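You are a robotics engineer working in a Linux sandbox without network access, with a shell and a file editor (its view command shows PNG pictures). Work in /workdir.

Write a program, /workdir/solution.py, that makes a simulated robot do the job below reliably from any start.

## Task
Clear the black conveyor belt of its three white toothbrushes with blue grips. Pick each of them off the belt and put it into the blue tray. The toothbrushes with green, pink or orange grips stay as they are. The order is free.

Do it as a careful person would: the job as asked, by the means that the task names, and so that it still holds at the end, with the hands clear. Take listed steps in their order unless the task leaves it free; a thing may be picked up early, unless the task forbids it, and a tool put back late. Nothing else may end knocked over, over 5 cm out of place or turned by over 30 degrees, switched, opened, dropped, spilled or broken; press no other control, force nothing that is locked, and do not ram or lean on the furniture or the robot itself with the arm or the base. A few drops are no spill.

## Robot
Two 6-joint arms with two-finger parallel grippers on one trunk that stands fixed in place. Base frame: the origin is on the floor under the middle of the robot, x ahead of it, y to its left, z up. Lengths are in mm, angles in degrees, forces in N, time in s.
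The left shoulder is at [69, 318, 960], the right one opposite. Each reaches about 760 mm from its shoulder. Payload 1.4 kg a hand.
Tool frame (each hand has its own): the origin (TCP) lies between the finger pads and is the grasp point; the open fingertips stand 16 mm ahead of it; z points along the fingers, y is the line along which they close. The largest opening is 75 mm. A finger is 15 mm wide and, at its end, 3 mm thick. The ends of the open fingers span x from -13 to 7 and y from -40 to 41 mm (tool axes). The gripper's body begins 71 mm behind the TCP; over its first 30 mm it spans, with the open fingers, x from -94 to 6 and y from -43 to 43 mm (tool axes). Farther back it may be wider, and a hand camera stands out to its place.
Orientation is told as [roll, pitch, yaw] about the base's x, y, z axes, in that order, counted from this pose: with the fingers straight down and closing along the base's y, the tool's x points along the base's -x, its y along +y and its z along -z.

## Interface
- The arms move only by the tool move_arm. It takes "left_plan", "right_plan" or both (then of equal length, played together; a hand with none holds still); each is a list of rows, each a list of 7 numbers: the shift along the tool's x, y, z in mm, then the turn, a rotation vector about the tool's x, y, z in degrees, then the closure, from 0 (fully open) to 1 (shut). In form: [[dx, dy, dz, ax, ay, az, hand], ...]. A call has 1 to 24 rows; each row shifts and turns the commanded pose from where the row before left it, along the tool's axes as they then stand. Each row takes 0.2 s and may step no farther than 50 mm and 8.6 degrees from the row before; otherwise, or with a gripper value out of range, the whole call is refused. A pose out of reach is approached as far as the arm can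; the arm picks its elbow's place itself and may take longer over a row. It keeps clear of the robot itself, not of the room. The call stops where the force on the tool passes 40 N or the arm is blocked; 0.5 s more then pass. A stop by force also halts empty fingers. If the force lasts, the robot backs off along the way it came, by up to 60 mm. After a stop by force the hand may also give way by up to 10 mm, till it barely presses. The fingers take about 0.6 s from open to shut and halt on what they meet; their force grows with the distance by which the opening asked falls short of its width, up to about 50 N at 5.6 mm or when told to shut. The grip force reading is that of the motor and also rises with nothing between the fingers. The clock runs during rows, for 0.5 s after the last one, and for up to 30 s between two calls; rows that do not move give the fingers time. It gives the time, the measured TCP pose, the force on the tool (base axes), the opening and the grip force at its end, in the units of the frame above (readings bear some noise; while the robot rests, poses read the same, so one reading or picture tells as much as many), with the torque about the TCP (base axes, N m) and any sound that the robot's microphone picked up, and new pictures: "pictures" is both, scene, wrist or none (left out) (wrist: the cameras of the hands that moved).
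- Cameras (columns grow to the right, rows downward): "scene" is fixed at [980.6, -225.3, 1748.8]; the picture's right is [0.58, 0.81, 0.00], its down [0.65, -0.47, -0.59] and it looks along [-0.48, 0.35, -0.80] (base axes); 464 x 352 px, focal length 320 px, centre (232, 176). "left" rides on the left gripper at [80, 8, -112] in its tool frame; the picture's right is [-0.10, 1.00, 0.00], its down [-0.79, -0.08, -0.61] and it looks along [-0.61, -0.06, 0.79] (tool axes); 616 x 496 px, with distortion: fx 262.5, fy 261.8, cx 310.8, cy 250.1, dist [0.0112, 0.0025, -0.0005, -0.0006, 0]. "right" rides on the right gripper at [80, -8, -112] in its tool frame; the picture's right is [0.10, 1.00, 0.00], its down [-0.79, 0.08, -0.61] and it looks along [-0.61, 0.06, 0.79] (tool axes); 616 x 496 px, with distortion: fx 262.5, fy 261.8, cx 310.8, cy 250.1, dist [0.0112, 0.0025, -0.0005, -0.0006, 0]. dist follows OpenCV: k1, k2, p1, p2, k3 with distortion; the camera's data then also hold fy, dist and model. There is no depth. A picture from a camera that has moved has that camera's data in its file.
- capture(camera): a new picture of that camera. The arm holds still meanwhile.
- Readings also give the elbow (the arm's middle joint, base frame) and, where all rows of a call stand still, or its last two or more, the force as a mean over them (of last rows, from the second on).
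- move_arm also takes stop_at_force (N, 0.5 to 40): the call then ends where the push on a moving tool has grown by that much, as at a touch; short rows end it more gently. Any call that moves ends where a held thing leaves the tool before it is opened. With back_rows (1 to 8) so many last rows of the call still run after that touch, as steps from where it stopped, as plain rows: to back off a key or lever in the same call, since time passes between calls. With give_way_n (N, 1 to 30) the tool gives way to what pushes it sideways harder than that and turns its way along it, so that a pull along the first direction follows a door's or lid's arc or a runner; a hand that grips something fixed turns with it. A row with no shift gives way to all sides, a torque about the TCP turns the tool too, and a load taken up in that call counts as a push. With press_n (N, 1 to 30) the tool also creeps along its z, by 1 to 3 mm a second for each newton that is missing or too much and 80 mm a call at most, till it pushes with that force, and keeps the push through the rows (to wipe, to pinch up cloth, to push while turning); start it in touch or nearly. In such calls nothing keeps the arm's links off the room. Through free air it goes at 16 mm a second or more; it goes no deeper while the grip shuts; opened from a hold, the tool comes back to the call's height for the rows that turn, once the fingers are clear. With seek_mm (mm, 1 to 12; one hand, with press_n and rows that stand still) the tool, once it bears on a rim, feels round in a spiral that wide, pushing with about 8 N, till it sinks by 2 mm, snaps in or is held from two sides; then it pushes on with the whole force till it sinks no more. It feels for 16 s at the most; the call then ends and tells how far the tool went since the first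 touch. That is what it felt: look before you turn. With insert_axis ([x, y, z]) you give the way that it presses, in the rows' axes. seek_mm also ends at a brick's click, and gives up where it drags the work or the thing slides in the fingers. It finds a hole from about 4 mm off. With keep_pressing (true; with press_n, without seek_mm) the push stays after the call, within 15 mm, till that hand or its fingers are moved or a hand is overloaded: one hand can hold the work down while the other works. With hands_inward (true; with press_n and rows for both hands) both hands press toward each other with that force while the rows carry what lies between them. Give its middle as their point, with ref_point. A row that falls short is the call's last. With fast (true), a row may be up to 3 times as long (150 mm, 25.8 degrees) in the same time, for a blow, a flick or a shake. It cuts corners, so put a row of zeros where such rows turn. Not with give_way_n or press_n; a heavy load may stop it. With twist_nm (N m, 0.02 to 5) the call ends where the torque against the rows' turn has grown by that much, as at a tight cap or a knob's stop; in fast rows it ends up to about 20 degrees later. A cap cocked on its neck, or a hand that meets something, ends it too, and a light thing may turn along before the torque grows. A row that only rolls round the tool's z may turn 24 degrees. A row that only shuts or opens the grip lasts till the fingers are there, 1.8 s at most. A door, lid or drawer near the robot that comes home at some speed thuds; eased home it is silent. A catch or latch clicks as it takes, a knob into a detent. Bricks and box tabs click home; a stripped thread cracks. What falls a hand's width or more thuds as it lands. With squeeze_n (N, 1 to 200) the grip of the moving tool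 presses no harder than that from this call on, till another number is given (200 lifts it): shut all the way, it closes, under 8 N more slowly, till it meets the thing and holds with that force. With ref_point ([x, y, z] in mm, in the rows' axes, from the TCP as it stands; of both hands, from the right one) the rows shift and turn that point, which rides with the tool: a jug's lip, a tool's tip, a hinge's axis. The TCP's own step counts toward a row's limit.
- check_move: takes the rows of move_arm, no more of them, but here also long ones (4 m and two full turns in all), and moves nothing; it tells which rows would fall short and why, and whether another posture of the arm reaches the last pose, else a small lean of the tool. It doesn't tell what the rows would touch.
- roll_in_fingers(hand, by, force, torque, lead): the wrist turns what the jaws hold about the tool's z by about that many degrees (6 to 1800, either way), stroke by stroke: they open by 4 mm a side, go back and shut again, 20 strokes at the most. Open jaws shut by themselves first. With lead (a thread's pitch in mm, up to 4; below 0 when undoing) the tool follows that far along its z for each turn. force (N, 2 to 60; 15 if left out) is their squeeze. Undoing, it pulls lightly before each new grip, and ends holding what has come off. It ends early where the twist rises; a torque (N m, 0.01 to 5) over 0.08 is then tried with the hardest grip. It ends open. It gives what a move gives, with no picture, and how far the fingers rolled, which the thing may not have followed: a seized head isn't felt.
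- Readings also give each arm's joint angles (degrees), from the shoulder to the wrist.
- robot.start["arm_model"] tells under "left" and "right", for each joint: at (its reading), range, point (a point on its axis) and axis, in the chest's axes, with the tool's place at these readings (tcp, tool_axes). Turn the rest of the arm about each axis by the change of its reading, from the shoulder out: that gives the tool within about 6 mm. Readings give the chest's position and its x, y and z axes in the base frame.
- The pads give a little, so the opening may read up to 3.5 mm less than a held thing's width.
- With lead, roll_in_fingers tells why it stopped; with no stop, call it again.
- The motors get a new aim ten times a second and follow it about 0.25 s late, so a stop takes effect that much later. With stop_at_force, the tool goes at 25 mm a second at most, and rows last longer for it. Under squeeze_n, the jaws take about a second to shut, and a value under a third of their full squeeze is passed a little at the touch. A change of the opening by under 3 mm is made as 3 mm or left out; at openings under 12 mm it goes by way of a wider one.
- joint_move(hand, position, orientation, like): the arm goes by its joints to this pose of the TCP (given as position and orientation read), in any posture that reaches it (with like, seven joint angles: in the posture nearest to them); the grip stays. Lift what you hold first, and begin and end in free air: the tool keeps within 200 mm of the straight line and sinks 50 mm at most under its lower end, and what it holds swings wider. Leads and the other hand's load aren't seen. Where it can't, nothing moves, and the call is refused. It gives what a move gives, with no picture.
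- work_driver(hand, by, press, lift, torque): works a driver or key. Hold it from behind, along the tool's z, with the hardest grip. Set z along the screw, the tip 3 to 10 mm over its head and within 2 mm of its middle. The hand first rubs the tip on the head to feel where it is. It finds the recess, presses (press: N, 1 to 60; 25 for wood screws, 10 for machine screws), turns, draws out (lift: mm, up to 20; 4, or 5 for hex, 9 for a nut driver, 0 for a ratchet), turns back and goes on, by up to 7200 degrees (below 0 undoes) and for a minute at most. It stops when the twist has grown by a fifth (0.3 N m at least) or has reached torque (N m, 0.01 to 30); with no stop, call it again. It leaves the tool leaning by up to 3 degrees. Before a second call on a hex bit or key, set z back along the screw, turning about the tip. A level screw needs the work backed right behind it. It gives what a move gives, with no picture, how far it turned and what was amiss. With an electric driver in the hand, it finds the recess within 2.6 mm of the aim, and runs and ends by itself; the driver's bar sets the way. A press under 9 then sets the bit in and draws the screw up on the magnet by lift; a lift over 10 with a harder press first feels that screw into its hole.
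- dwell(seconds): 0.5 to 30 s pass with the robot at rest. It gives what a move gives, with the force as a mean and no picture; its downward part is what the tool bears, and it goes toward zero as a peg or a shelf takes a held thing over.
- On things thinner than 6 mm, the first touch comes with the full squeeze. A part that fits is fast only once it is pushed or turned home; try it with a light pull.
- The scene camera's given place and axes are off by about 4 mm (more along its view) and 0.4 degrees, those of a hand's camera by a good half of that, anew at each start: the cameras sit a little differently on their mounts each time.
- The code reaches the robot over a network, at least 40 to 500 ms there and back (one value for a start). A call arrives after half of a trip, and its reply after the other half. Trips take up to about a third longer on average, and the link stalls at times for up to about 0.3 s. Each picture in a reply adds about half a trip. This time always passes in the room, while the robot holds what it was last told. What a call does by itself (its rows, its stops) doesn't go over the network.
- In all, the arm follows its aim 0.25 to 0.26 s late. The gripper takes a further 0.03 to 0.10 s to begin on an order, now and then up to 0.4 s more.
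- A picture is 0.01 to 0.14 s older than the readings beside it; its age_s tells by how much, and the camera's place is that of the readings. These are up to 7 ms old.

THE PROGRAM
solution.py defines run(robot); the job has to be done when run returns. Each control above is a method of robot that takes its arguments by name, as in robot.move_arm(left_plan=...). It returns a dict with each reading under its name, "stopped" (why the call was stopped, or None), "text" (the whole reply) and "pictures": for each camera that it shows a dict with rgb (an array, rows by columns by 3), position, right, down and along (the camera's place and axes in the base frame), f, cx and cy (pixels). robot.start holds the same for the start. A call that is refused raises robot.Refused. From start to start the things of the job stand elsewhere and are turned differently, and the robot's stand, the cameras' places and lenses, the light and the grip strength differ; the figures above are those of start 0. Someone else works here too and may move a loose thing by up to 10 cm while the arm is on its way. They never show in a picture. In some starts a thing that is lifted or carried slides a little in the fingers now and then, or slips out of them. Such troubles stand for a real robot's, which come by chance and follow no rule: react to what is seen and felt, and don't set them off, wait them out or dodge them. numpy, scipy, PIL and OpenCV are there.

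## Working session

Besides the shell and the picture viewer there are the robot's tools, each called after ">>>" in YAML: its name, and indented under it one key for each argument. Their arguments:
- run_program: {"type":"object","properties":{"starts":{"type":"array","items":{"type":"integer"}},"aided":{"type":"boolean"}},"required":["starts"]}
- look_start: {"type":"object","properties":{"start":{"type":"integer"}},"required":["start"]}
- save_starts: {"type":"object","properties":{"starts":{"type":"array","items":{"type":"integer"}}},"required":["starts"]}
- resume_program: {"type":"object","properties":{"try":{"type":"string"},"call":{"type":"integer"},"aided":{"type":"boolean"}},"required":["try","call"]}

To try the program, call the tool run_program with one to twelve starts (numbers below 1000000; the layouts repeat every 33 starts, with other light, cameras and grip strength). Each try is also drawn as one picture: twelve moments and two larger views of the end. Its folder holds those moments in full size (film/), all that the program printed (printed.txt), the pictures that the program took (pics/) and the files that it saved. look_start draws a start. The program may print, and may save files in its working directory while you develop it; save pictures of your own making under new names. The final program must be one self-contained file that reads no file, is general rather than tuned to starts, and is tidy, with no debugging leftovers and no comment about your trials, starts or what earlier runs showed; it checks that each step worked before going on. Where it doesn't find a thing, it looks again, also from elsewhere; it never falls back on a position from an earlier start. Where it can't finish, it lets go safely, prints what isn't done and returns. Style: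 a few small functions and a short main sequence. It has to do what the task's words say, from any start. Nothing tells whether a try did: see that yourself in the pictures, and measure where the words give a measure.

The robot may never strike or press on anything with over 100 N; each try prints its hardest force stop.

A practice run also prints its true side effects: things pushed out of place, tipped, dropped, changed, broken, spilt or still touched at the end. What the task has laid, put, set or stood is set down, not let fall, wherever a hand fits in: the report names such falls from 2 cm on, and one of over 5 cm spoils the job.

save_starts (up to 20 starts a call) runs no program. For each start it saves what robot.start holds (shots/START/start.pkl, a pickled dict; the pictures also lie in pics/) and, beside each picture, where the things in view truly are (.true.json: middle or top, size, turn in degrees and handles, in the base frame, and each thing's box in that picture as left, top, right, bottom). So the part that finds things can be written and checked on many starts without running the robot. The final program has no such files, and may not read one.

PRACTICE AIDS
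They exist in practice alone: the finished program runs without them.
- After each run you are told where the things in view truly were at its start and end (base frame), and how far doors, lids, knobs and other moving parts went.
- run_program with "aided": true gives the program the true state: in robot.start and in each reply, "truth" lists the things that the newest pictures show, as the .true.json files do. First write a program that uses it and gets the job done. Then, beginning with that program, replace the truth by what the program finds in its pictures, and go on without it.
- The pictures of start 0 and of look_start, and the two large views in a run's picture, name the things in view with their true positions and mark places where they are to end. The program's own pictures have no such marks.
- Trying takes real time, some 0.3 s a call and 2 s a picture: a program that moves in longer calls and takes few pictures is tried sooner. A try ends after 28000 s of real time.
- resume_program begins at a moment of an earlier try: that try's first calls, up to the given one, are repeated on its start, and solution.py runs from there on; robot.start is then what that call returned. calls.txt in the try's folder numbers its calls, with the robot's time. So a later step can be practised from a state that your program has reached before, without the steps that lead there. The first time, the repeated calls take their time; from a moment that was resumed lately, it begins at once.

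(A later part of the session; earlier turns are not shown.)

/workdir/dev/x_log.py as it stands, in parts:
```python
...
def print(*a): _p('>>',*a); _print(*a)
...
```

View /tmp/o.png

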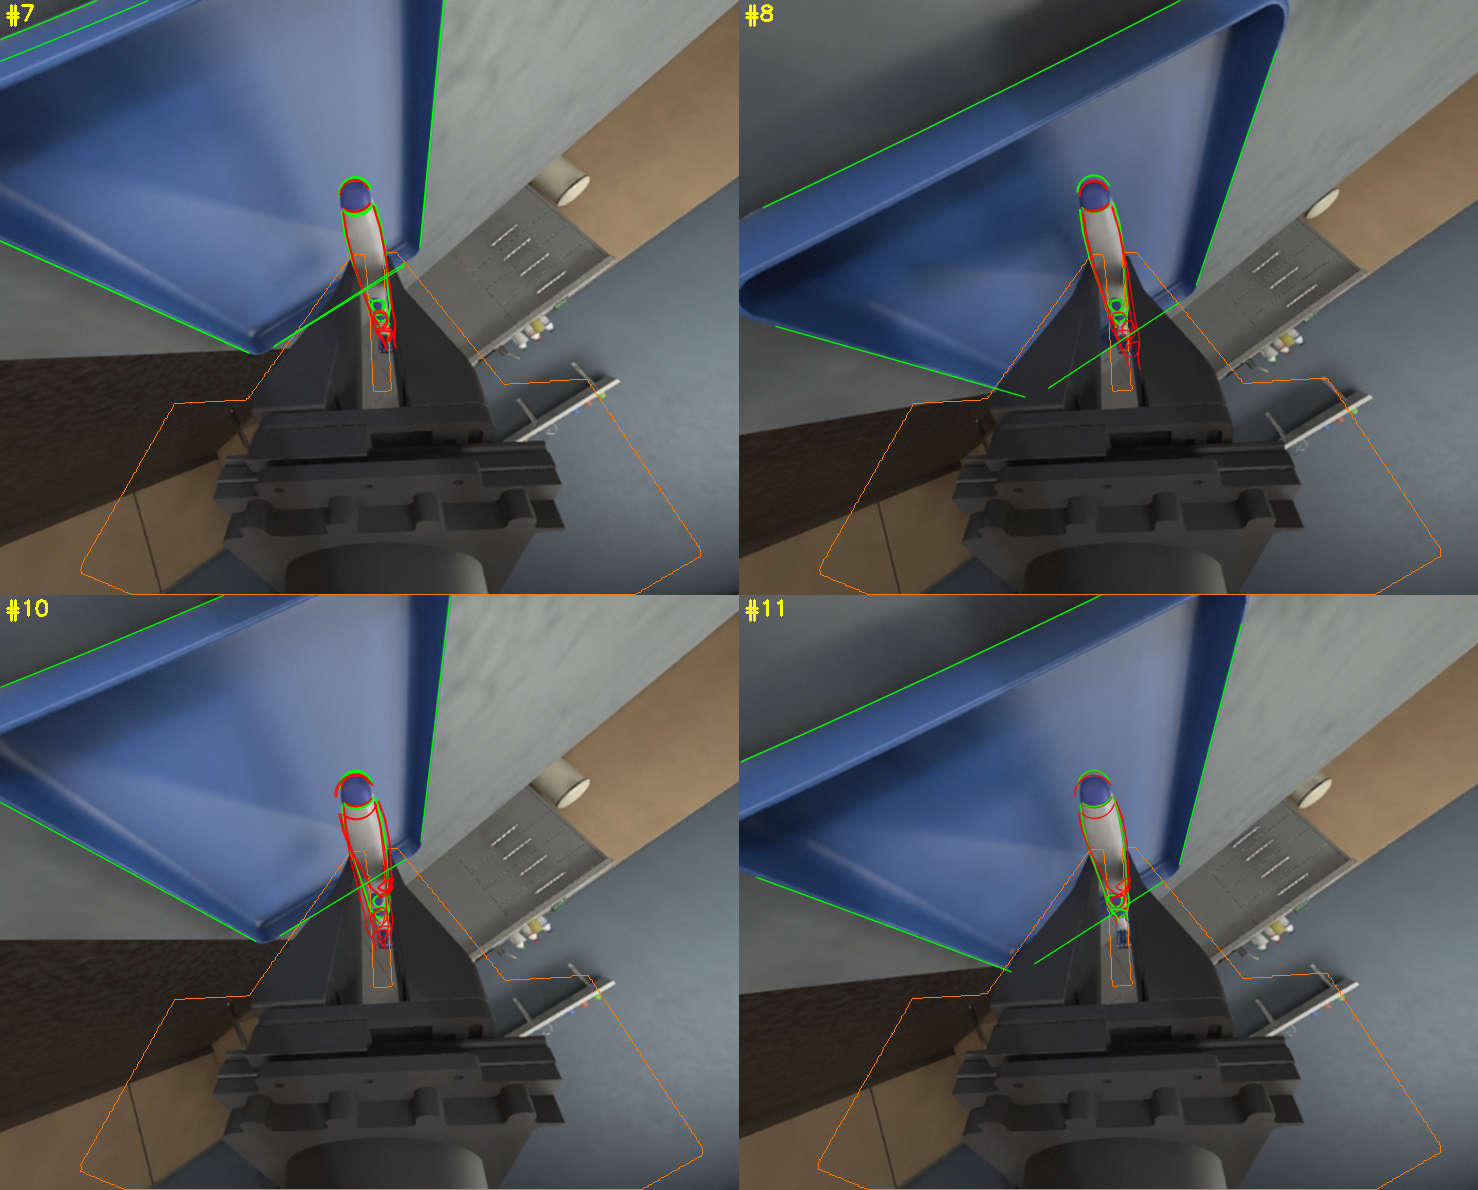

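```bash
cd /workdir && cat > solution.py <<'E'
def run(robot):
    s=robot.start
    print({k:v for k,v in s.items() if k.startswith('left')})
    r=robot.move_arm(left_plan=[[0,0,0,0,0,0,1]]*3,pictures='both')
    print(r['text'][:900])
    print(robot.check_move(left_plan=[[0,0,5,0,0,0,1],[0,0,5,0,0,0,1],[0,0,10,0,0,0,1]])['text'])
E
```

```text
(no output)
```

>>> resume_program:
  try: "013_start2"
  call: 41

```text
start 2: the program ran to its end; ended at 76 s after 2 calls; force stops 0; side effects: brush is still touched; picture: runs/014_start2/film.png
truly, at the start (base frame, mm): blank toothbrush middle [547.0, 427.0, 909.0], turned 42.0 degrees; blue tray middle [584.0, -55.0, 841.0], turned -159.0 degrees; blank toothbrush middle [509.0, 453.0, 909.0], turned 45.0 degrees; blank toothbrush middle [483.0, 500.0, 909.0], turned 37.0 degrees
truly, at the end (base frame, mm): blank toothbrush middle [547.0, 427.0, 909.0], turned 42.0 degrees; blue tray middle [584.0, -55.0, 841.0], turned -159.0 degrees; blank toothbrush middle [509.0, 453.0, 909.0], turned 45.0 degrees; blank toothbrush middle [594.0, -61.0, 863.0], turned -69.0 degrees; blank green-grip toothbrush middle [652.0, 196.0, 843.0], turned 135.0 degrees; grey tray middle [668.0, 208.0, 841.0], turned 45.0 degrees; blank pink-grip toothbrush middle [683.0, 219.0, 843.0], turned 135.0 degrees; blank orange-grip toothbrush middle [708.0, 248.0, 843.0], turned 134.0 degrees; pen middle [774.0, 293.0, 835.0], turned 129.0 degrees
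truly, parts that move: printer-side guard door turns from 0 (shut) to 100 (open) degrees: 100 at the start, 100 to 100 on the way, 100 at the end
{'left_position': [576.4, -18.5, 868.5], 'left_orientation': [31.9, -27.3, -83.3], 'left_wrist_force': [-3.1, 2.6, 1.3], 'left_moment': [0.05, 0.03, -0.01], 'left_grip_width': 12.4, 'left_gripper_force': 54.2, 'left_joint angles': [35.5, 52.0, 0.0, 63.7, 23.4, 93.9, -41.3], 'left_elbow': [246.0, 168.1, 1122.1], "left joints allow a turn about the tool's z of": [70.0, -160.0]}
time_s: 76.0
left_position: [576.5, -18.5, 868.5]
left_orientation: [31.9, -27.3, -83.2]
left_wrist_force: [-2.6, 1.5, 1.1]
left_mean force: [-2.72, 1.68, 0.73]
left_moment: [0.07, 0.06, 0.02]
left_grip_width: 12.4
left_gripper_force: 54.4
left_joint angles: [35.5, 52.0, 0.0, 63.7, 23.4, 93.9, -41.3]
left_elbow: [246.0, 168.1, 1122.1]
right_position: [268.4, -316.7, 1018.9]
right_orientation: [0.1, -21.2, -7.6]
right_wrist_force: [0.7, 1.1, 1.5]
right_mean force: [1.07, 0.07, 0.7]
right_moment: [0.04, 0.03, 0.06]
right_grip_width: 0.0
right_gripper_force: 42.2
right_joint angles: [-4.4, -22.9, 0.0, 113.9, 67.8, 91.1, 3.1]
right_elbow: [-23.2, -294.0, 1202.9]
left joints allow a turn about the tool's z of: [70.0, -160.0]
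chest position: [0.1, -0.1, 960.1]
chest axes: [[1.0, 0.0, 0.0], [0.0, 1.0, 0.0], [0.0, 0.0, 1.0]]
every row is in reach
```

```bash
cd /workdir && ls && ls src dev runs && wc -l src/* && cat src/a_geometry.py src/b_vision.py
```

```text
dev
pics
runs
shots
solution.py
src
src_v0
src_v1
start0
dev:
build.sh
common.py
draw.py
held_set.py
kin.py
logs.py
mk.sh
sheet.py
snap.pkl
sol.py
stand.pkl
survey.py
t_belt.py
t_bench.py
t_bench2.py
t_find.py
t_hand.py
t_list.py
t_manh.py
t_ortho.py
t_pivot.py
t_plan.py
t_re.py
t_scene.py
t_tray.py
x_log.py
x_probe.py
x_survey.py

runs:
002_start1
004_start0
005_start0
005_start1
005_start31
006_start1
006_start24
006_start9
007_start1
008_start21
009_start21
010_start0
010_start13
010_start18
010_start19
010_start25
010_start28
010_start29
010_start30
010_start31
010_start4
010_start5
010_start8
011_start6
012_start0
012_start25
012_start6
013_start0
013_start1
013_start2
013_start3
013_start4
013_start5
014_start2

src:
a_geometry.py
b_vision.py
c_motion.py
d_plan.py
e_job.py
  137 src/a_geometry.py
  358 src/b_vision.py
  124 src/c_motion.py
  148 src/d_plan.py
  247 src/e_job.py
 1014 total
"""Clear the conveyor belt: lay its three blue-grip toothbrushes into the blue tray."""
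import itertools
from collections import namedtuple

import cv2
import numpy as np
from scipy.optimize import least_squares
from scipy.spatial.transform import Rotation

AHEAD, LEFT, UP = np.eye(3)
FLAT = AHEAD + LEFT
BELT_Z, TABLE_Z = 900.0, 830.0
TRAY_HALF, TRAY_FLOOR, TRAY_RIM = np.array([107.5, 85.0]), 4.0, 22.0
BRUSHES, BRUSH_HALF, BRUSH_RADIUS = 3, 93.0, 7.0

# A toothbrush from its cap to its neck: place along its axis, radius, height over the axis.
PROFILE = np.array([[-87, 5.0, 0.0], [-70, 6.6, -0.1], [-50, 7.1, -0.1], [-25, 6.6, -0.3],
                    [-5, 6.2, -0.4], [12, 6.6, -0.5], [20, 6.1, -1.0], [28, 5.0, -1.7],
                    [38, 4.0, -2.2], [50, 3.3, -2.5], [60, 3.9, -3.0]])

# The fixed furniture, from the table's near corner: along the belt and across it.
BENCH_AXES = np.array([[1, 1, 0], [1, -1, 0]]) / np.sqrt(2)
TABLE_WIDTH = 400.0
BELT_START, BELT_SIDES = 335.0, (-405.0, -155.0)
POST = np.array([272.0, -22.0])

# The arms: where they swing, their links, and the wrist's place in the tool frame.
SHOULDERS = {"left": np.array([60.0, 300.0, 960.0]), "right": np.array([60.0, -300.0, 960.0])}
UPPER_ARM, FOREARM = 264.0, 252.2
WRIST = np.array([-44.1, 0.0, -166.2])
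FINGERS_DOWN = np.diag([-1.0, 1.0, -1.0])


class Trouble(Exception):
    """A step did not work out."""


# ---------------------------------------------------------------- geometry

class Pose(namedtuple("Pose", "p R")):
    """A frame, or an array of frames: the origin, and the axes as columns."""

    def out(self, points):
        return np.einsum("...ij,...j->...i", self.R, points) + self.p

    def into(self, points):
        return (points - self.p) @ self.R

    def then(self, local):
        return Pose(self.out(local.p), self.R @ local.R)

    def inverse(self):
        return Pose(-self.p @ self.R, self.R.T)

    def shifted(self, by):
        return Pose(self.p + by, self.R)

    def turned(self, by, about):
        twist = turn(by)
        return Pose(Pose(about, twist).out(self.p - about), twist @ self.R)

    def take(self, *index):
        return Pose(self.p[index], self.R[index])

    @property
    def heading(self):
        return bearing(self.R[..., 0])


def stack(poses):
    return Pose(*map(np.array, zip(*poses)))


def turn(by):
    flat = Rotation.from_rotvec(np.reshape(by, (-1, 3)), degrees=True)
    return flat.as_matrix().reshape(np.shape(by) + (3,))


def rotvec(matrix):
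    return Rotation.from_matrix(matrix).as_rotvec(degrees=True)


def level(point, heading):
    return Pose(np.array(point, float), turn(np.multiply.outer(heading, UP)))


def rolled(roll):
    return Pose(np.zeros(3), turn(roll * AHEAD))


def upright(brush):
    return level(brush.p, brush.heading)


def lying(brush):
    """A brush's frame without its slope, rolled as it is."""
    return upright(brush).then(rolled(np.degrees(np.arctan2(brush.R[2, 1], brush.R[2, 2]))))


def way(heading):
    return turn(heading * UP)[:, 0]


def bearing(v):
    return np.degrees(np.arctan2(v[..., 1], v[..., 0]))


def wrap(angle, period=360):
    return (angle + period / 2) % period - period / 2


def length(v):
    return np.linalg.norm(v, axis=-1)


def unit(v):
    return v / length(v)[..., None]


def box_points(*ranges):
    return np.array(list(itertools.product(*ranges)), float)


def tool_pose(reading, hand):
    angles = Rotation.from_euler("xyz", reading[hand + "_orientation"], degrees=True)
    return Pose(np.array(reading[hand + "_position"], float), angles.as_matrix() @ FINGERS_DOWN)


def leaning(point, heading, tilt):
    """The tool at a point, its fingers leaning from straight down toward a heading."""
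    return Pose(np.array(point, float), turn(heading * UP) @ turn(-tilt * LEFT) @ FINGERS_DOWN)


def finger_corners(opening, side):
    tip = box_points((-9, 7), (opening / 2, opening / 2 + 3), (16,))
    root = box_points((-66, 8), (opening / 2, opening / 2 + 29), (-64,))
    return np.vstack([tip, root]) * [1, side, 1]

# ---------------------------------------------------------------- seeing

class View:
    """One picture as maps of whiteness and blueness, with the camera's own hand blanked out."""

    def __init__(self, reading, camera):
        self.data = data = reading["pictures"][camera]
        self.on_hand = camera != "scene"
        self.eye = Pose(np.array(data["position"], float),
                        np.array([data["right"], data["down"], data["along"]], float).T)
        rgb = cv2.GaussianBlur(data["rgb"].astype(np.float32), (0, 0), 0.9 if self.on_hand else 0.5)
        red, green, blue = np.log(rgb + 15).transpose(2, 0, 1)
        self.maps = np.dstack([red, blue - np.maximum(red, green)])
        if self.on_hand:
            self.tool, opening = tool_pose(reading, camera), reading[camera + "_grip_width"]
            body = box_points((-94, 8), (-55, 55), (-60, -95))
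            for part in (finger_corners(opening, 1), finger_corners(opening, -1), body):
                self.blank(self.tool.out(part))

    def blank(self, points):
        mask = np.zeros(self.maps.shape[:2], np.uint8)
        cv2.fillConvexPoly(mask, cv2.convexHull(self.project(points).round().astype(np.int32)), 1)
        self.maps[cv2.dilate(mask, np.ones((7, 7))) > 0] = np.nan

    def move_to(self, tool):
        """Take the picture as made from this pose of the tool."""
        self.eye, self.tool = tool.then(self.tool.inverse().then(self.eye)), tool

    def project(self, points):
        d, q = self.data, self.eye.into(points)
        depth = np.maximum(q[..., 2], 1.0)
        x, y = np.clip(q[..., 0] / depth, -3, 3), np.clip(q[..., 1] / depth, -3, 3)
        k1, k2, p1, p2, k3 = d.get("dist", (0, 0, 0, 0, 0))
        r2 = x * x + y * y
        gain = 1 + r2 * (k1 + r2 * (k2 + r2 * k3))
        u = x * gain + 2 * p1 * x * y + p2 * (r2 + 2 * x * x)
        v = y * gain + 2 * p2 * x * y + p1 * (r2 + 2 * y * y)
        return np.stack([d["cx"] + d["f"] * u, d["cy"] + d.get("fy", d["f"]) * v], -1)

    def read(self, pixels):
        """Whiteness and blueness at a 2-D array of pixels; NaN where nothing is seen."""
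        values = cv2.remap(self.maps, pixels.astype(np.float32), None, cv2.INTER_LINEAR,
                           borderValue=(np.nan, np.nan))
        return values[..., 0], values[..., 1]

    def at(self, points):
        return self.read(self.project(points))

    def plan(self, frame, half, step):
        """The view from above on the plane of a frame: its points, whiteness and blueness."""
        ticks = np.arange(-half, half + step / 2, step)
        points = frame.out(np.dstack([*np.meshgrid(ticks, ticks), np.zeros((ticks.size,) * 2)]))
        return (points, *self.at(points))


def straight_lines(view):
    """A hand picture's straight edges: normals of their planes of sight, middle rays, weights."""
    d = view.data
    grey = cv2.GaussianBlur(cv2.cvtColor(d["rgb"], cv2.COLOR_RGB2GRAY), (0, 0), 0.8)
    ends = cv2.createLineSegmentDetector().detect((255 * (grey / 255) ** 0.6).astype(np.uint8))[0]
    ends = ends.reshape(-1, 2, 2)
    size = length(ends[:, 0] - ends[:, 1])
    keep = (size > 22) & np.isfinite(view.read(ends.mean(1)[None])[0][0])
    lens = np.array([[d["f"], 0, d["cx"]], [0, d["fy"], d["cy"]], [0, 0, 1]])
    ends = cv2.undistortPoints(ends[keep].reshape(-1, 1, 2), lens, np.array(d["dist"]))
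    rays = unit(np.insert(ends.reshape(-1, 2, 2), 2, 1, axis=-1)) @ view.eye.R.T
    return unit(np.cross(rays[:, 0], rays[:, 1])), unit(rays.sum(1)), np.minimum(size[keep], 150)


def find_bend(views, shoulder):
    """The turn, in the arm's axes, that sets the pictures' edges square with the furniture."""
    seen = [(level(shoulder, bearing(v.tool.out(WRIST) - shoulder)).R, *straight_lines(v))
            for v in views]
    weights = np.concatenate([s[3] for s in seen]) / 50

    def misfit(bend, tolerance):
        misses = []
        for arm, normals, rays, _ in seen:
            axes = (np.vstack([BENCH_AXES, UP]) @ turn(arm @ bend)).T
            spread = np.sqrt(np.maximum(1 - (rays @ axes) ** 2, 0.1))
            misses.append((np.degrees(np.abs(normals @ axes)) / spread).min(1) / tolerance)
        m = np.concatenate(misses)
        return np.r_[m * np.sqrt(weights / (1 + m * m)), bend / 8]

    bend = min(box_points(*[np.arange(-9, 10, 1.5)] * 3), key=lambda b: length(misfit(b, 1.5)))
    for tolerance in (1.2, 0.6):
        bend = least_squares(misfit, bend, args=(tolerance,)).x
    return bend


def patch_mean(values, along, across, step, least=0.4):
    """For each cell of a plan, the mean over a box placed from it; NaN if too little is seen."""
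    size = [max(1, int(round((b - a) / step))) | 1 for a, b in (along, across)]
    seen = np.isfinite(values)
    total, share = (cv2.blur(m.astype(np.float32), size, borderType=cv2.BORDER_CONSTANT)
                    for m in (np.where(seen, values, 0), seen))
    mean = np.where(share > least, total / np.maximum(share, 1e-6), np.nan).astype(np.float32)
    shift = np.float32([[1, 0, -round(np.mean(along) / step)], [0, 1, -round(np.mean(across) / step)]])
    return cv2.warpAffine(mean, shift, mean.shape[::-1], flags=cv2.INTER_NEAREST, borderValue=np.nan)


def find_bench(views):
    """The table's near corner, from the edges of table and belt in several pictures."""
    edges = [((0, 0), (240, 0), (0, 1), TABLE_Z), ((0, 0), (0, TABLE_WIDTH), (1, 0), TABLE_Z),
             ((0, TABLE_WIDTH), (400, TABLE_WIDTH), (0, -1), TABLE_Z),
             ((420, BELT_SIDES[0]), (750, BELT_SIDES[0]), (0, -1), BELT_Z),
             ((420, BELT_SIDES[1]), (750, BELT_SIDES[1]), (0, 1), BELT_Z)]
    corners = box_points(np.arange(100, 420, 3), np.arange(20, 440, 3))
    score = 0
    for view, (start, end, brighter, z) in itertools.product(views, edges):
        line = corners[:, None] + np.linspace(start, end, 24)
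        light, dark = (view.at((line + side * np.array(brighter)) @ BENCH_AXES + z * UP)[0]
                       for side in (9, -9))
        score = score + np.nan_to_num(np.clip(light - dark, -0.2, 0.7)).mean(1)
    best = score > 0.97 * score.max()
    return np.median(corners[best], axis=0) @ BENCH_AXES


def brush_scores(white, blue, step):
    """How much each cell of a plan looks like a brush's middle, head to the right or the left."""
    sides = [patch_mean(white, (0, 0), (b, b), step) for b in (-14, -10, 10, 14)]
    ground = np.fmax(np.fmin(*sides[:2]), np.fmin(*sides[2:]))
    ridge = np.clip(patch_mean(white, (0, 0), (-2, 2), step) - ground, -0.2, 0.45)
    for sense in (1, -1):
        def mean(values, start, end, aside=0):
            along = sorted((sense * start, sense * end))
            return patch_mean(values, along, (aside - 2, aside + 2), step)
        handle, neck = mean(ridge, -80, -22), mean(ridge, 32, 60)
        body = np.fmin(mean(blue, -80, -22), mean(blue, 32, 60))
        head = np.fmax.reduce([mean(blue, 68, 90, aside) for aside in (-6, 0, 6)])
        ovals, bristles, cap = (np.clip(part - body, 0, 0.3)
                                for part in (mean(blue, -15, 25), head, mean(blue, -94, -86)))
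        stem = np.clip(np.fmax(handle, neck) + 2 * np.fmin(handle, neck), 0, None) / 1.35
        marks = (2 * ovals + np.nan_to_num(bristles, nan=0.1) + np.nan_to_num(cap, nan=0.1)) / 1.2
        plain = np.clip(1 - 4 * np.nan_to_num(mean(blue, -80, -22) - body - 0.04).clip(0), 0, 1)
        yield sense, np.nan_to_num(stem * marks * plain)


def same_brush(one, other):
    return np.all(np.abs(upright(one).into(other.p))[:2] < (110, 11))


def brush_guesses(view, centre, half):
    """Places round a point of a surface that look like a blue-grip brush, best first."""
    step, found = 2.0, []
    for heading in range(0, 180, 3):
        frame = level(centre + BRUSH_RADIUS * UP, heading)
        points, white, blue = view.plan(frame, half + BRUSH_HALF, step)
        near = length(points - frame.p) < half
        for sense, score in brush_scores(white, blue, step):
            score = cv2.GaussianBlur(score.astype(np.float32), (3, 3), 0)
            peaks = near & (score > 0.1) & (score == cv2.dilate(score, np.ones((9, 21))))
            found += [(s, level(p, heading + 90 * (1 - sense)))
                      for s, p in zip(score[peaks], points[peaks])]
    guesses = []
    for _, pose in sorted(found, key=lambda f: -f[0])[:400]:
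        if not any(same_brush(g, pose) and g.R[:, 0] @ pose.R[:, 0] > 0 for g in guesses):
            guesses.append(pose)
    return guesses[:12]


def tray_guess(view, centre, half):
    """Where a blue patch round a point of the table is most like the tray's silhouette."""
    step, best = 4.0, (-1.0, None)
    for heading in range(0, 180, 4):
        frame, score = level(centre, heading), 0
        points, _, foot = view.plan(frame, half + 140, step)
        rim = view.plan(frame.shifted(TRAY_RIM * UP), half + 140, step)[2]
        for axis, sign in itertools.product((0, 1), (1, -1)):
            def band(blue, start, end):
                box = [(-h, h) for h in TRAY_HALF]
                box[axis] = sorted(sign * (TRAY_HALF[axis] + np.array([start, end])))
                return patch_mean(blue.clip(0, 0.25), *box, step, 0.2)
            faces_eye = sign * (view.eye.p - points) @ frame.R[:, axis] > TRAY_HALF[axis]
            steps = [band(blue, -24, -2) - band(blue, 2, 24) for blue in (foot, rim)]
            score = score + np.nan_to_num(np.where(faces_eye, *steps), nan=0.08)
        score = score * (length(points - centre) < half)
        if score.max() > best[0]:
            best = score.max(), level(points.reshape(-1, 3)[score.argmax()], heading)
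    return best[1]


def from_above(eye):
    return eye[2] > 0.6 * abs(eye[1])


def brush_outline(eye):
    """A brush's edges as seen from eye: (points, map), the inside to the left of each line."""
    def profile(s):
        return (np.interp(s, PROFILE[:, 0], PROFILE[:, k]) for k in (1, 2))
    s = np.arange(-82.0, 60, 4)
    radius, height = profile(s)
    axis, left = np.c_[s, 0 * s, height], unit(np.cross(eye, AHEAD))
    lines = [(axis - np.outer(radius, left), 0), ((axis + np.outer(radius, left))[::-1], 0)]
    arc = np.radians(np.arange(-75, 76, 15))[:, None]
    back = unit(np.cross(eye + 88 * AHEAD, left))
    lines.append((5 * (back * np.cos(arc) - left * np.sin(arc)) - 88 * AHEAD, 1))
    seam = 0.8 * arc - np.arctan2(-eye[1], eye[2])
    lines.append((np.c_[0 * arc - 85.8, 5.1 * np.sin(seam), 5.1 * np.cos(seam)], 1))
    if not from_above(eye):
        head = np.c_[np.linspace(64, 88, 7), np.zeros(7), np.full(7, -6.3)]
        tufts = np.c_[78 + 13.5 * np.sin(1.2 * arc), 0 * arc, 2 + 7.5 * np.cos(1.2 * arc) ** 0.4]
        order = -1 if left[2] > 0 else 1
        return lines + [(head[::-order], 0), (tufts[::order], 1)]
    if eye[0] > 60:
        lines.append((np.c_[77 + 16 * np.cos(arc), 6.6 * np.sin(arc), 0 * arc - 4.5], 0))
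    ring = np.radians(np.arange(0, 360, 20))
    for middle, long, wide in ((-7.2, 9.3, 3.6), (16.3, 10.3, 4.8)):
        x, y = middle + long * np.cos(ring), wide * np.sin(ring)
        radius, height = profile(x)
        lines.append((np.c_[x, y, height + np.sqrt(radius ** 2 - y ** 2)], 1))
    return lines


def tray_outline(eye):
    """The tray's silhouette: the foot of the walls that face the eye, the rim of the others."""
    lines = []
    for k in range(4):
        out, along = way(90 * k), way(90 * k + 90)
        depth, half = TRAY_HALF[k % 2], TRAY_HALF[1 - k % 2] - 16
        middle = (depth - 1.5) * out + UP if eye @ out > depth else depth * out + TRAY_RIM * UP
        lines.append((middle + np.linspace(-half, half, 24)[:, None] * along, 1))
    return lines


def edge_points(view, pose, outline, reach):
    """Model points with the edges found within reach pixels: points, pixels, normals."""
    offsets = np.arange(-reach - 1.5, reach + 1.6, 0.5)
    found = []
    for points, is_blue in outline(pose.into(view.eye.p)):
        pixels = view.project(pose.out(points))
        tangent = np.gradient(pixels, axis=0)
        normal = unit(np.c_[-tangent[:, 1], tangent[:, 0]] + 1e-9)
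        white, blue = view.read(pixels[:, None] + offsets[:, None] * normal[:, None])
        values = blue if is_blue else np.exp(white) / 200 - blue
        fall = np.nan_to_num(values[:, :-6] - values[:, 6:])
        best = (fall * (1 - 0.3 * np.abs(offsets[3:-3]) / reach)).argmax(1)
        rows = np.arange(len(points))
        close = np.abs(np.arange(fall.shape[1]) - best[:, None]) <= 4
        weight = np.clip(fall - 0.5 * fall[rows, best, None], 0, None) * close + 1e-9
        shift = weight @ offsets[3:-3] / weight.sum(1)
        whole = np.isfinite(values[rows, best] + values[rows, best + 6])
        good = whole & (fall[rows, best] > 0.06)
        found.append((points[good], (pixels + shift[:, None] * normal)[good], normal[good]))
    return [np.vstack(column) for column in zip(*found)]


def fit_outline(view, guess, outline, spreads, reaches):
    """Refine a pose on a picture's edges, trusting it to the spreads of its shifts and turns.

    Gives the share of the outline that agrees with the picture, and the pose.
    """
    pose, axes = guess, upright(guess).R
    for reach in reaches:
        points, pixels, normals = edge_points(view, pose, outline, reach)
        if len(points) < 12:
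            return 0.0, pose
        tolerance = max(0.8, reach / 5)

        def moved(d, pose=pose):
            return Pose(pose.p + d[:3], turn(d[3:]) @ pose.R)

        def misses(d):
            return np.sum((view.project(moved(d).out(points)) - pixels) * normals, 1)

        def residuals(d):
            m, new = misses(d) / tolerance, moved(d)
            change = np.array([new.p - guess.p, rotvec(new.R @ guess.R.T)]) @ axes
            return np.r_[np.sign(m) * np.sqrt(np.log1p(m * m)), change.ravel() / spreads]

        d = least_squares(residuals, np.zeros(6), x_scale=[3, 3, 3, 1, 1, 1], max_nfev=20).x
        pose = moved(d)
    whole = np.vstack([line for line, _ in outline(pose.into(view.eye.p))])
    in_view = np.isfinite(view.at(pose.out(whole)[None])[0]).sum()
    return np.sum(np.abs(misses(d)) < 1.5) / max(in_view, 0.55 * len(whole)), pose


def fit_brush(view, guesses, spreads):
    """Fit a brush from one guess after another until a fit is good."""
    best = (0.0, guesses[0])
    for guess in guesses:
        fit = fit_outline(view, guess, brush_outline, spreads, (8, 5, 3, 3))
        best = max(best, fit, key=lambda f: f[0])
        if best[0] > 0.85:
            break
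    return best


def nudged(pose, along, across):
    shifts = sorted(box_points(along, across, [0]), key=length)
    return [pose.shifted(s * pose.R[:, 0] + t * upright(pose).R[:, 1]) for s, t, _ in shifts]


def colour_doubt(view, brush):
    """How far a fitted brush's cap, bristles and ovals fail to show blue against its handle."""
    parts = np.array([(-89, 0, 1), (79, 0, 4), (16, 0, 5), (-55, 0, 0), (-25, 0, 0), (38, 0, -2)])
    blue = view.at(brush.out(parts[:, None] + box_points((-3, 0, 3), [0], [0])))[1]
    marks = np.fmax.reduce(blue[:3], 1) - np.fmin.reduce(blue[3:].ravel())
    if not from_above(brush.into(view.eye.p)):
        marks[2] = np.nan
    if not np.any(marks > 0.15):
        return 1.0
    return 0.15 * np.sum(marks < 0.1) + np.isnan(marks) @ (0.05, 0.05, 0.1)


def brush_fits(view, centre, half):
    """Brushes fitted on their backs and sides round a point of a surface: merit and pose."""
    for guess, roll in itertools.product(brush_guesses(view, centre, half), (0, 95, -95)):
        share, pose = fit_brush(view, [guess.then(rolled(roll))], (30, 30, 3, 10, 0.7, 15))
        strayed = abs(pose.p[2] - guess.p[2]) / 200 + abs(pose.R[2, 0]) + abs(roll) / 1000
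        yield share - colour_doubt(view, pose) - strayed, lying(pose)


def find_brushes(view, centre, half):
    brushes = []
    for merit, pose in sorted(brush_fits(view, centre, half), key=lambda fit: -fit[0]):
        if merit > 0.6 and not any(same_brush(other, pose) for other in brushes):
            brushes.append(pose)
    return brushes


def track_brush(view, brush):
    guesses = nudged(brush, (0, -10, 10), (0, -6, 6, -12, 12))
    share, pose = fit_brush(view, guesses, (12, 12, 4, 10, 0.7, 8))
    if share < 0.65:
        raise Trouble("the brush is no longer where it lay")
    return lying(pose)


def track_held(view, held):
    """The pose in the tool frame of the brush in the fingers, which is then blanked out."""
    brush, spreads = view.tool.then(held), (10, 2.5, 0.1, 10, 0.1, 1)
    share, pose = fit_brush(view, [brush], spreads)
    if share < 0.8:
        pinch, hinge = view.tool.out(12 * UP), view.tool.R[:, 1]
        guesses = [guess.turned(pitch * hinge, pinch) for pitch in (0, -10, 10, -20, 20)
                   for guess in nudged(brush, (0, -8, 8, -16, 16), [0])]
        slid_share, slid = fit_brush(view, guesses, spreads)
        if slid_share > share + 0.1:
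            share, pose = slid_share, slid
    brush = pose if share > 0.3 else brush
    view.blank(brush.out(box_points((-96, 96), (-9, 9), (-9, 13))))
    return view.tool.inverse().then(brush)


def find_tray(view, centre, half):
    """The tray round a point of the table: the share of its outline that fits, and its pose."""
    height, slope, reaches = (10, 3, (20, 12, 6, 3)) if view.on_hand else (0.5, 0.3, (5, 3, 2))
    return fit_outline(view, tray_guess(view, centre, half), tray_outline,
                       (40, 40, height, slope, slope, 20), reaches)


def track_tray(view, tray):
    share, pose = fit_outline(view, tray, tray_outline, (6, 6, 4, 1, 1, 2), (22, 12, 6, 3))
    if share < 0.45 or (share < 0.9 and find_tray(view, tray.p, 130)[0] > share + 0.1):
        raise Trouble("the tray is no longer where it stood")
    return pose
```

```bash
cd /workdir && cat src/c_motion.py src/d_plan.py
```

```text
# ---------------------------------------------------------------- moving

class Hand:
    """One arm. Its poses are the true ones: the readings, set right by what its camera saw."""

    def __init__(self, robot, name):
        self.robot, self.name, self.shoulder = robot, name, SHOULDERS[name]
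        self.reading, self.aim, self.closure = robot.start, tool_pose(robot.start, name), 0.0
        self.bend, self.held = np.zeros(3), None

    def true(self, pose, sense=1):
        wrist = pose.out(WRIST)
        bend = level(wrist, bearing(wrist - self.shoulder)).R @ self.bend
        return pose.turned(sense * bend, wrist)

    def as_read(self, pose):
        return self.true(pose, -1)

    @property
    def pose(self):
        return self.true(tool_pose(self.reading, self.name))

    @property
    def opening(self):
        return self.reading[self.name + "_grip_width"]

    @property
    def holds(self):
        return self.held is not None and self.opening > 2

    @property
    def grip(self):
        """The tool's pose in the frame of the brush that it holds, the brush's roll left out."""
        along = self.held.R[:, 0]
        side = unit(np.cross(along, UP))
        return Pose(self.held.p, np.c_[along, side, np.cross(along, side)]).inverse()

    def joints(self, poses):
        """The arm's stretch and the angles of its wrist's pitch and roll at these poses."""
        poses = self.as_read(poses)
        wrist = poses.out(WRIST) - self.shoulder
        outward, fingers = unit(wrist * FLAT), poses.R[..., 2]
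        pitch = np.arctan2(np.sum(fingers * outward, -1), -fingers[..., 2])
        out, up = length(wrist * FLAT) - 20 - 74 * np.sin(pitch), wrist[..., 2] + 74 * np.cos(pitch)
        stretch = np.hypot(out, up)
        fold = (FOREARM ** 2 + stretch ** 2 - UPPER_ARM ** 2) / (2 * FOREARM * stretch)
        slope = np.arctan2(up, out) - np.arccos(np.clip(fold, -1, 1))
        back = -np.cos(pitch)[..., None] * outward - np.sin(pitch)[..., None] * UP
        roll = np.arctan2(np.sum(back * poses.R[..., 1], -1), np.sum(back * poses.R[..., 0], -1))
        return stretch, 76.3 + np.degrees(slope - pitch), np.degrees(roll)

    def station(self, radius, toward, z, tilt):
        return leaning(self.shoulder * FLAT + radius * way(toward) + z * UP, toward, tilt)

    def eased(self, pose):
        """The pose, drawn toward the shoulder as far as the arm needs to reach it with ease."""
        inward = unit((self.shoulder - pose.p) * FLAT)
        poses = Pose(pose.p + np.outer(np.arange(0, 300, 5), inward), np.tile(pose.R, (60, 1, 1)))
        return poses.take(np.argmax(self.joints(poses)[0] < 495))

    def arc(self, start, end, step):
        """Poses from start to end that swing round the shoulder."""
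        swing = wrap(bearing(end.p - self.shoulder) - bearing(start.p - self.shoulder))
        flat = end.turned(-swing * UP, self.shoulder)
        shift, twist = flat.p - start.p, rotvec(flat.R @ start.R.T)
        sweep = np.radians(abs(swing)) * max(length((q.p - self.shoulder) * FLAT) for q in (start, end))
        count = int(max((length(shift) + sweep) / step, (length(twist) + abs(swing)) / 7)) + 1
        return [start.turned(k * twist, start.p).shifted(k * shift).turned(k * swing * UP, self.shoulder)
                for k in np.arange(1, count + 1) / count]

    def send(self, rows, **options):
        for k in range(0, len(rows), 24):
            self.reading = self.robot.move_arm(**{self.name + "_plan": rows[k:k + 24]}, **options)
            if self.reading["stopped"]:
                self.aim = tool_pose(self.reading, self.name)
                raise Trouble(f"the {self.name} hand was stopped: {self.reading['stopped']}")

    def go(self, *targets, step=35):
        for target in targets:
            stretch, pitch, roll = self.joints(target)
            if stretch > 514 or abs(pitch) > 88 or abs(roll) > 117:
                raise Trouble(f"the {self.name} hand cannot reach {target.p.round()}")
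        rows = []
        for target in targets:
            for pose in self.arc(self.aim, self.as_read(target), step):
                move, self.aim = self.aim.inverse().then(pose), pose
                rows.append([*move.p.tolist(), *rotvec(move.R).tolist(), self.closure])
        self.send(rows)
        miss = self.aim.inverse().then(tool_pose(self.reading, self.name))
        if length(miss.p) > 40 or length(rotvec(miss.R)) > 12:
            self.aim = self.aim.then(miss)
            raise Trouble(f"the {self.name} hand fell short of its aim")

    def lower(self, target, enough):
        """Come down on a pose till the hand is low enough or sinks no more. Gives how high it is."""
        trim, heights = (self.true(self.aim).p - self.pose.p) * UP, []
        for height in range(18, -43, -5):
            self.go(target.shifted(trim + height * UP))
            miss = self.pose.p - target.p
            heights.append(miss[2])
            steps = 2 if miss[2] < 6 else 3
            if miss[2] < enough:
                break
            if len(heights) > steps and heights[-1 - steps] - miss[2] < 2:
                self.go(target.shifted(trim + (height + 5 * steps - 3) * UP))
                break
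            if miss[2] > 9:
                trim -= 0.6 * miss * FLAT
        return heights[-1]

    def lift(self, height):
        self.go(self.eased(self.pose.shifted(height * UP)), step=20)

    def open_to(self, opening):
        self.closure = float(1 - opening / 75)
        self.send([[0.0] * 6 + [self.closure]] * 3)

    def look(self):
        self.send([[0.0] * 6 + [self.closure]], pictures="wrist")
        view = View(self.reading, self.name)
        view.move_to(self.pose)
        return view


# ---------------------------------------------------------------- planning

OPENING, RELEASE = 28.0, 21.0
POST_RADIUS = 32.0
HOPELESS, RELAY_COST, FAILED_GRIP_COST = 60.0, 3.0, 0.7
LANES, LANE_STEPS = np.arange(-7, 8) * 8.5, 4
SLANTS = np.arange(-24, 25, 8)
ROLLS = np.arange(-30, 31, 10)

Plan = namedtuple("Plan", "cost spot roll")


def excess(value, limit, scale):
    return (np.maximum(value - limit, 0) / scale) ** 2


def distance(points, start, end):
    """From points to the stretch between start and end."""
    run = end - start
    share = np.clip(np.sum((points - start) * run, -1) / np.sum(run * run, -1), 0, 1)
    return length(points - start - share[..., None] * run)


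def hand_balls(opening):
    """Balls that fill the gripper and its camera: centre in the tool frame, radius."""
    fingers = [(x, side * (opening / 2 + r), z, r) for side in (1, -1)
               for x, z, r in ((-5, 13, 2.5), (4, 13, 2.5), (-4, 2, 5), (-10, -14, 8))]
    return np.array(fingers + [(80, 0, -112, 22), (-45, 0, -95, 62), (*WRIST, 55)])


def brush_rods(brushes):
    return [(*brush.out([(-86, 0, 0), (86, 0, 0)]), BRUSH_RADIUS) for brush in brushes]


def tray_rods(tray):
    corners = (TRAY_HALF - 1.5) * np.array([(1, 1), (1, -1), (-1, -1), (-1, 1), (1, 1)])
    return [(*tray.out(np.c_[corners[k:k + 2], (z, z)]), 1.5) for k in range(4) for z in (11, 21)]


def gap(poses, balls, rods):
    """The least gap between balls that ride with the poses and rods (start, end, radius)."""
    centres = poses.take(slice(None), None).out(balls[:, :3])
    return np.min([distance(centres, a, b) - r - balls[:, 3] for a, b, r in rods], axis=(0, 2))


def brush_gap(spots, rods):
    return gap(spots, box_points(np.linspace(-86, 86, 9), [0], [0], [BRUSH_RADIUS]), rods)


def all_grips():
    """Poses of the tool in a brush's frame, the fingertips on the ground, and their costs."""
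    plain = box_points((-65, -50, -35, -20, -5, 10, 25, 45), (1, -1), range(15, 41, 5), [0])
    far = box_points((-78, -60, -35, 20, 45, 75), (1, -1), [40], (-14, 0, 14))
    grips, costs = [], []
    for s, sense, tilt, roll in np.vstack([plain, far[far[:, 0] * far[:, 1] < 0]]):
        sin, cos = np.sin(np.radians(tilt)), np.cos(np.radians(tilt))
        point = s - sense * 11.5 * sin, 0, 16 * cos + 6 * sin - BRUSH_RADIUS
        tool = leaning(point, 90 - 90 * sense, tilt)
        grips.append(rolled(roll).then(tool).shifted(abs(roll) / 4 * UP))
        costs.append(((s + 15) / 45) ** 2 + excess(s, 15, 25) + excess(tilt, 22, 14) + abs(roll) / 5)
    return stack(grips), np.array(costs)


def tray_spots(tray):
    height = (TRAY_FLOOR + BRUSH_RADIUS) * UP
    return tray.then(stack([level(lane * way(slant + 90) + height, slant + flip)
                            for slant in SLANTS for flip in (0, 180) for lane in LANES]))


class Planner:
    """Weighs grips and places to lay a brush by reach and by the room that they leave."""

    def __init__(self, hands, corner):
        self.hands, self.corner = hands, corner
        self.post = self.bench(*POST, 0)
        self.post_rod = self.post, self.post + 2000 * UP, POST_RADIUS + 25
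        self.grips, self.grip_costs = all_grips()

    def bench(self, along, across, z):
        return self.corner + np.array([along, across]) @ BENCH_AXES + z * UP

    def rods(self, tray, brushes):
        return [self.post_rod] + tray_rods(tray) + brush_rods(brushes)

    def pose_costs(self, hand, poses, opening, rods):
        stretch, pitch, roll = hand.joints(poses.shifted(25 * UP))
        cost = excess(stretch, 475, 20) + excess(np.abs(pitch), 72, 8) + excess(np.abs(roll), 85, 15)
        cost[(stretch > 508) | (np.abs(pitch) > 84) | (np.abs(roll) > 110)] = HOPELESS
        fit = poses.take(cost < HOPELESS)
        arm = distance(self.post, hand.shoulder * FLAT, fit.out(WRIST) * FLAT) - POST_RADIUS - 70
        room = np.minimum(gap(fit, hand_balls(opening), rods), arm)
        cost[cost < HOPELESS] += excess(-room, -4, 4)
        return np.minimum(cost, HOPELESS)

    def viewpoint(self, hand, point):
        """A pose from which the fingers point at a place, as steeply as reach and room allow."""
        tilts = np.arange(20, 61, 5)
        poses = stack([leaning(point, bearing(point - hand.shoulder), tilt) for tilt in tilts])
        poses = poses.shifted(-(170 + 2 * tilts[:, None]) * poses.R[..., 2])
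        return poses.take(np.argmin(self.pose_costs(hand, poses, OPENING, [self.post_rod]) + tilts / 25))

    def pick_costs(self, hand, brushes, rods):
        """The costs of taking brushes that lie at these poses, by brush and grip."""
        poses = brushes.take(slice(None), None).then(self.grips)
        return self.pose_costs(hand, poses, OPENING + 4, rods) + self.grip_costs

    def lay_costs(self, hand, grips, spots, rods):
        """The costs of laying a brush down, by grip, spot and roll about its axis."""
        frames = spots.take(slice(None), None).then(stack(map(rolled, ROLLS)))
        poses = frames.then(grips.take(slice(None), None, None))
        return self.pose_costs(hand, poses, RELEASE, rods) + (ROLLS / 22) ** 2

    def into_tray(self, hand, grips, tray, inside):
        """For each grip the best place in the tray that leaves nearer lanes for the brushes to come."""
        spots = tray_spots(tray)
        tight = (excess(-brush_gap(spots, tray_rods(tray)), -13, 4)
                 + excess(-brush_gap(spots, [self.post_rod] + brush_rods(inside)), -19, 6))
        costs = self.lay_costs(hand, grips, spots, self.rods(tray, inside)) + tight[:, None]
        lanes = costs.min(2).reshape(len(costs), -1, len(LANES)).clip(0, 12)
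        nearer = LANE_STEPS * (1 if tray.into(hand.shoulder)[1] > 0 else -1)
        padded = np.pad(lanes, ((0, 0), (0, 0), (len(LANES),) * 2), constant_values=12)
        for k in range(1, BRUSHES - len(inside)):
            later = padded[..., np.arange(len(LANES)) + len(LANES) + k * nearer]
            costs = costs + 0.5 * (later - lanes).clip(0).reshape(len(costs), -1, 1)
        return self.best(costs, spots)

    def onto_table(self, hand, grips, tray, inside, onward=None):
        """For each grip the best place on the table from which a hand takes the brush to the tray."""
        spots = stack([level(self.bench(u, v, tray.p[2] + BRUSH_RADIUS), heading) for u, v, heading in
                       box_points(range(50, 240, 36), range(50, 360, 36), range(0, 360, 20))])
        ends = (np.array([spots.out(s * BRUSH_HALF * AHEAD) for s in (1, -1)]) - self.corner) @ BENCH_AXES.T
        rods = self.rods(tray, inside)
        free = (np.all((ends > 25) & (ends < (265, TABLE_WIDTH - 25)), axis=(0, 2))
                & (brush_gap(spots, rods) > 30) & (length(spots.p - tray.p) > 100))
        if not free.any():
            return [Plan(HOPELESS, None, 0)] * len(grips.p)
        spots = spots.take(free)
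        after = np.zeros(len(spots.p))
        if onward:
            after = np.min([self.pick_costs(h, spots, rods) + onward[h] for h in onward], axis=(0, 2))
        return self.best(self.lay_costs(hand, grips, spots, rods) + after[:, None] + RELAY_COST, spots)

    @staticmethod
    def best(costs, spots):
        places = (np.unravel_index(c.argmin(), c.shape) for c in costs)
        return [Plan(c[i, j], spots.take(i), ROLLS[j]) for c, (i, j) in zip(costs, places)]
```

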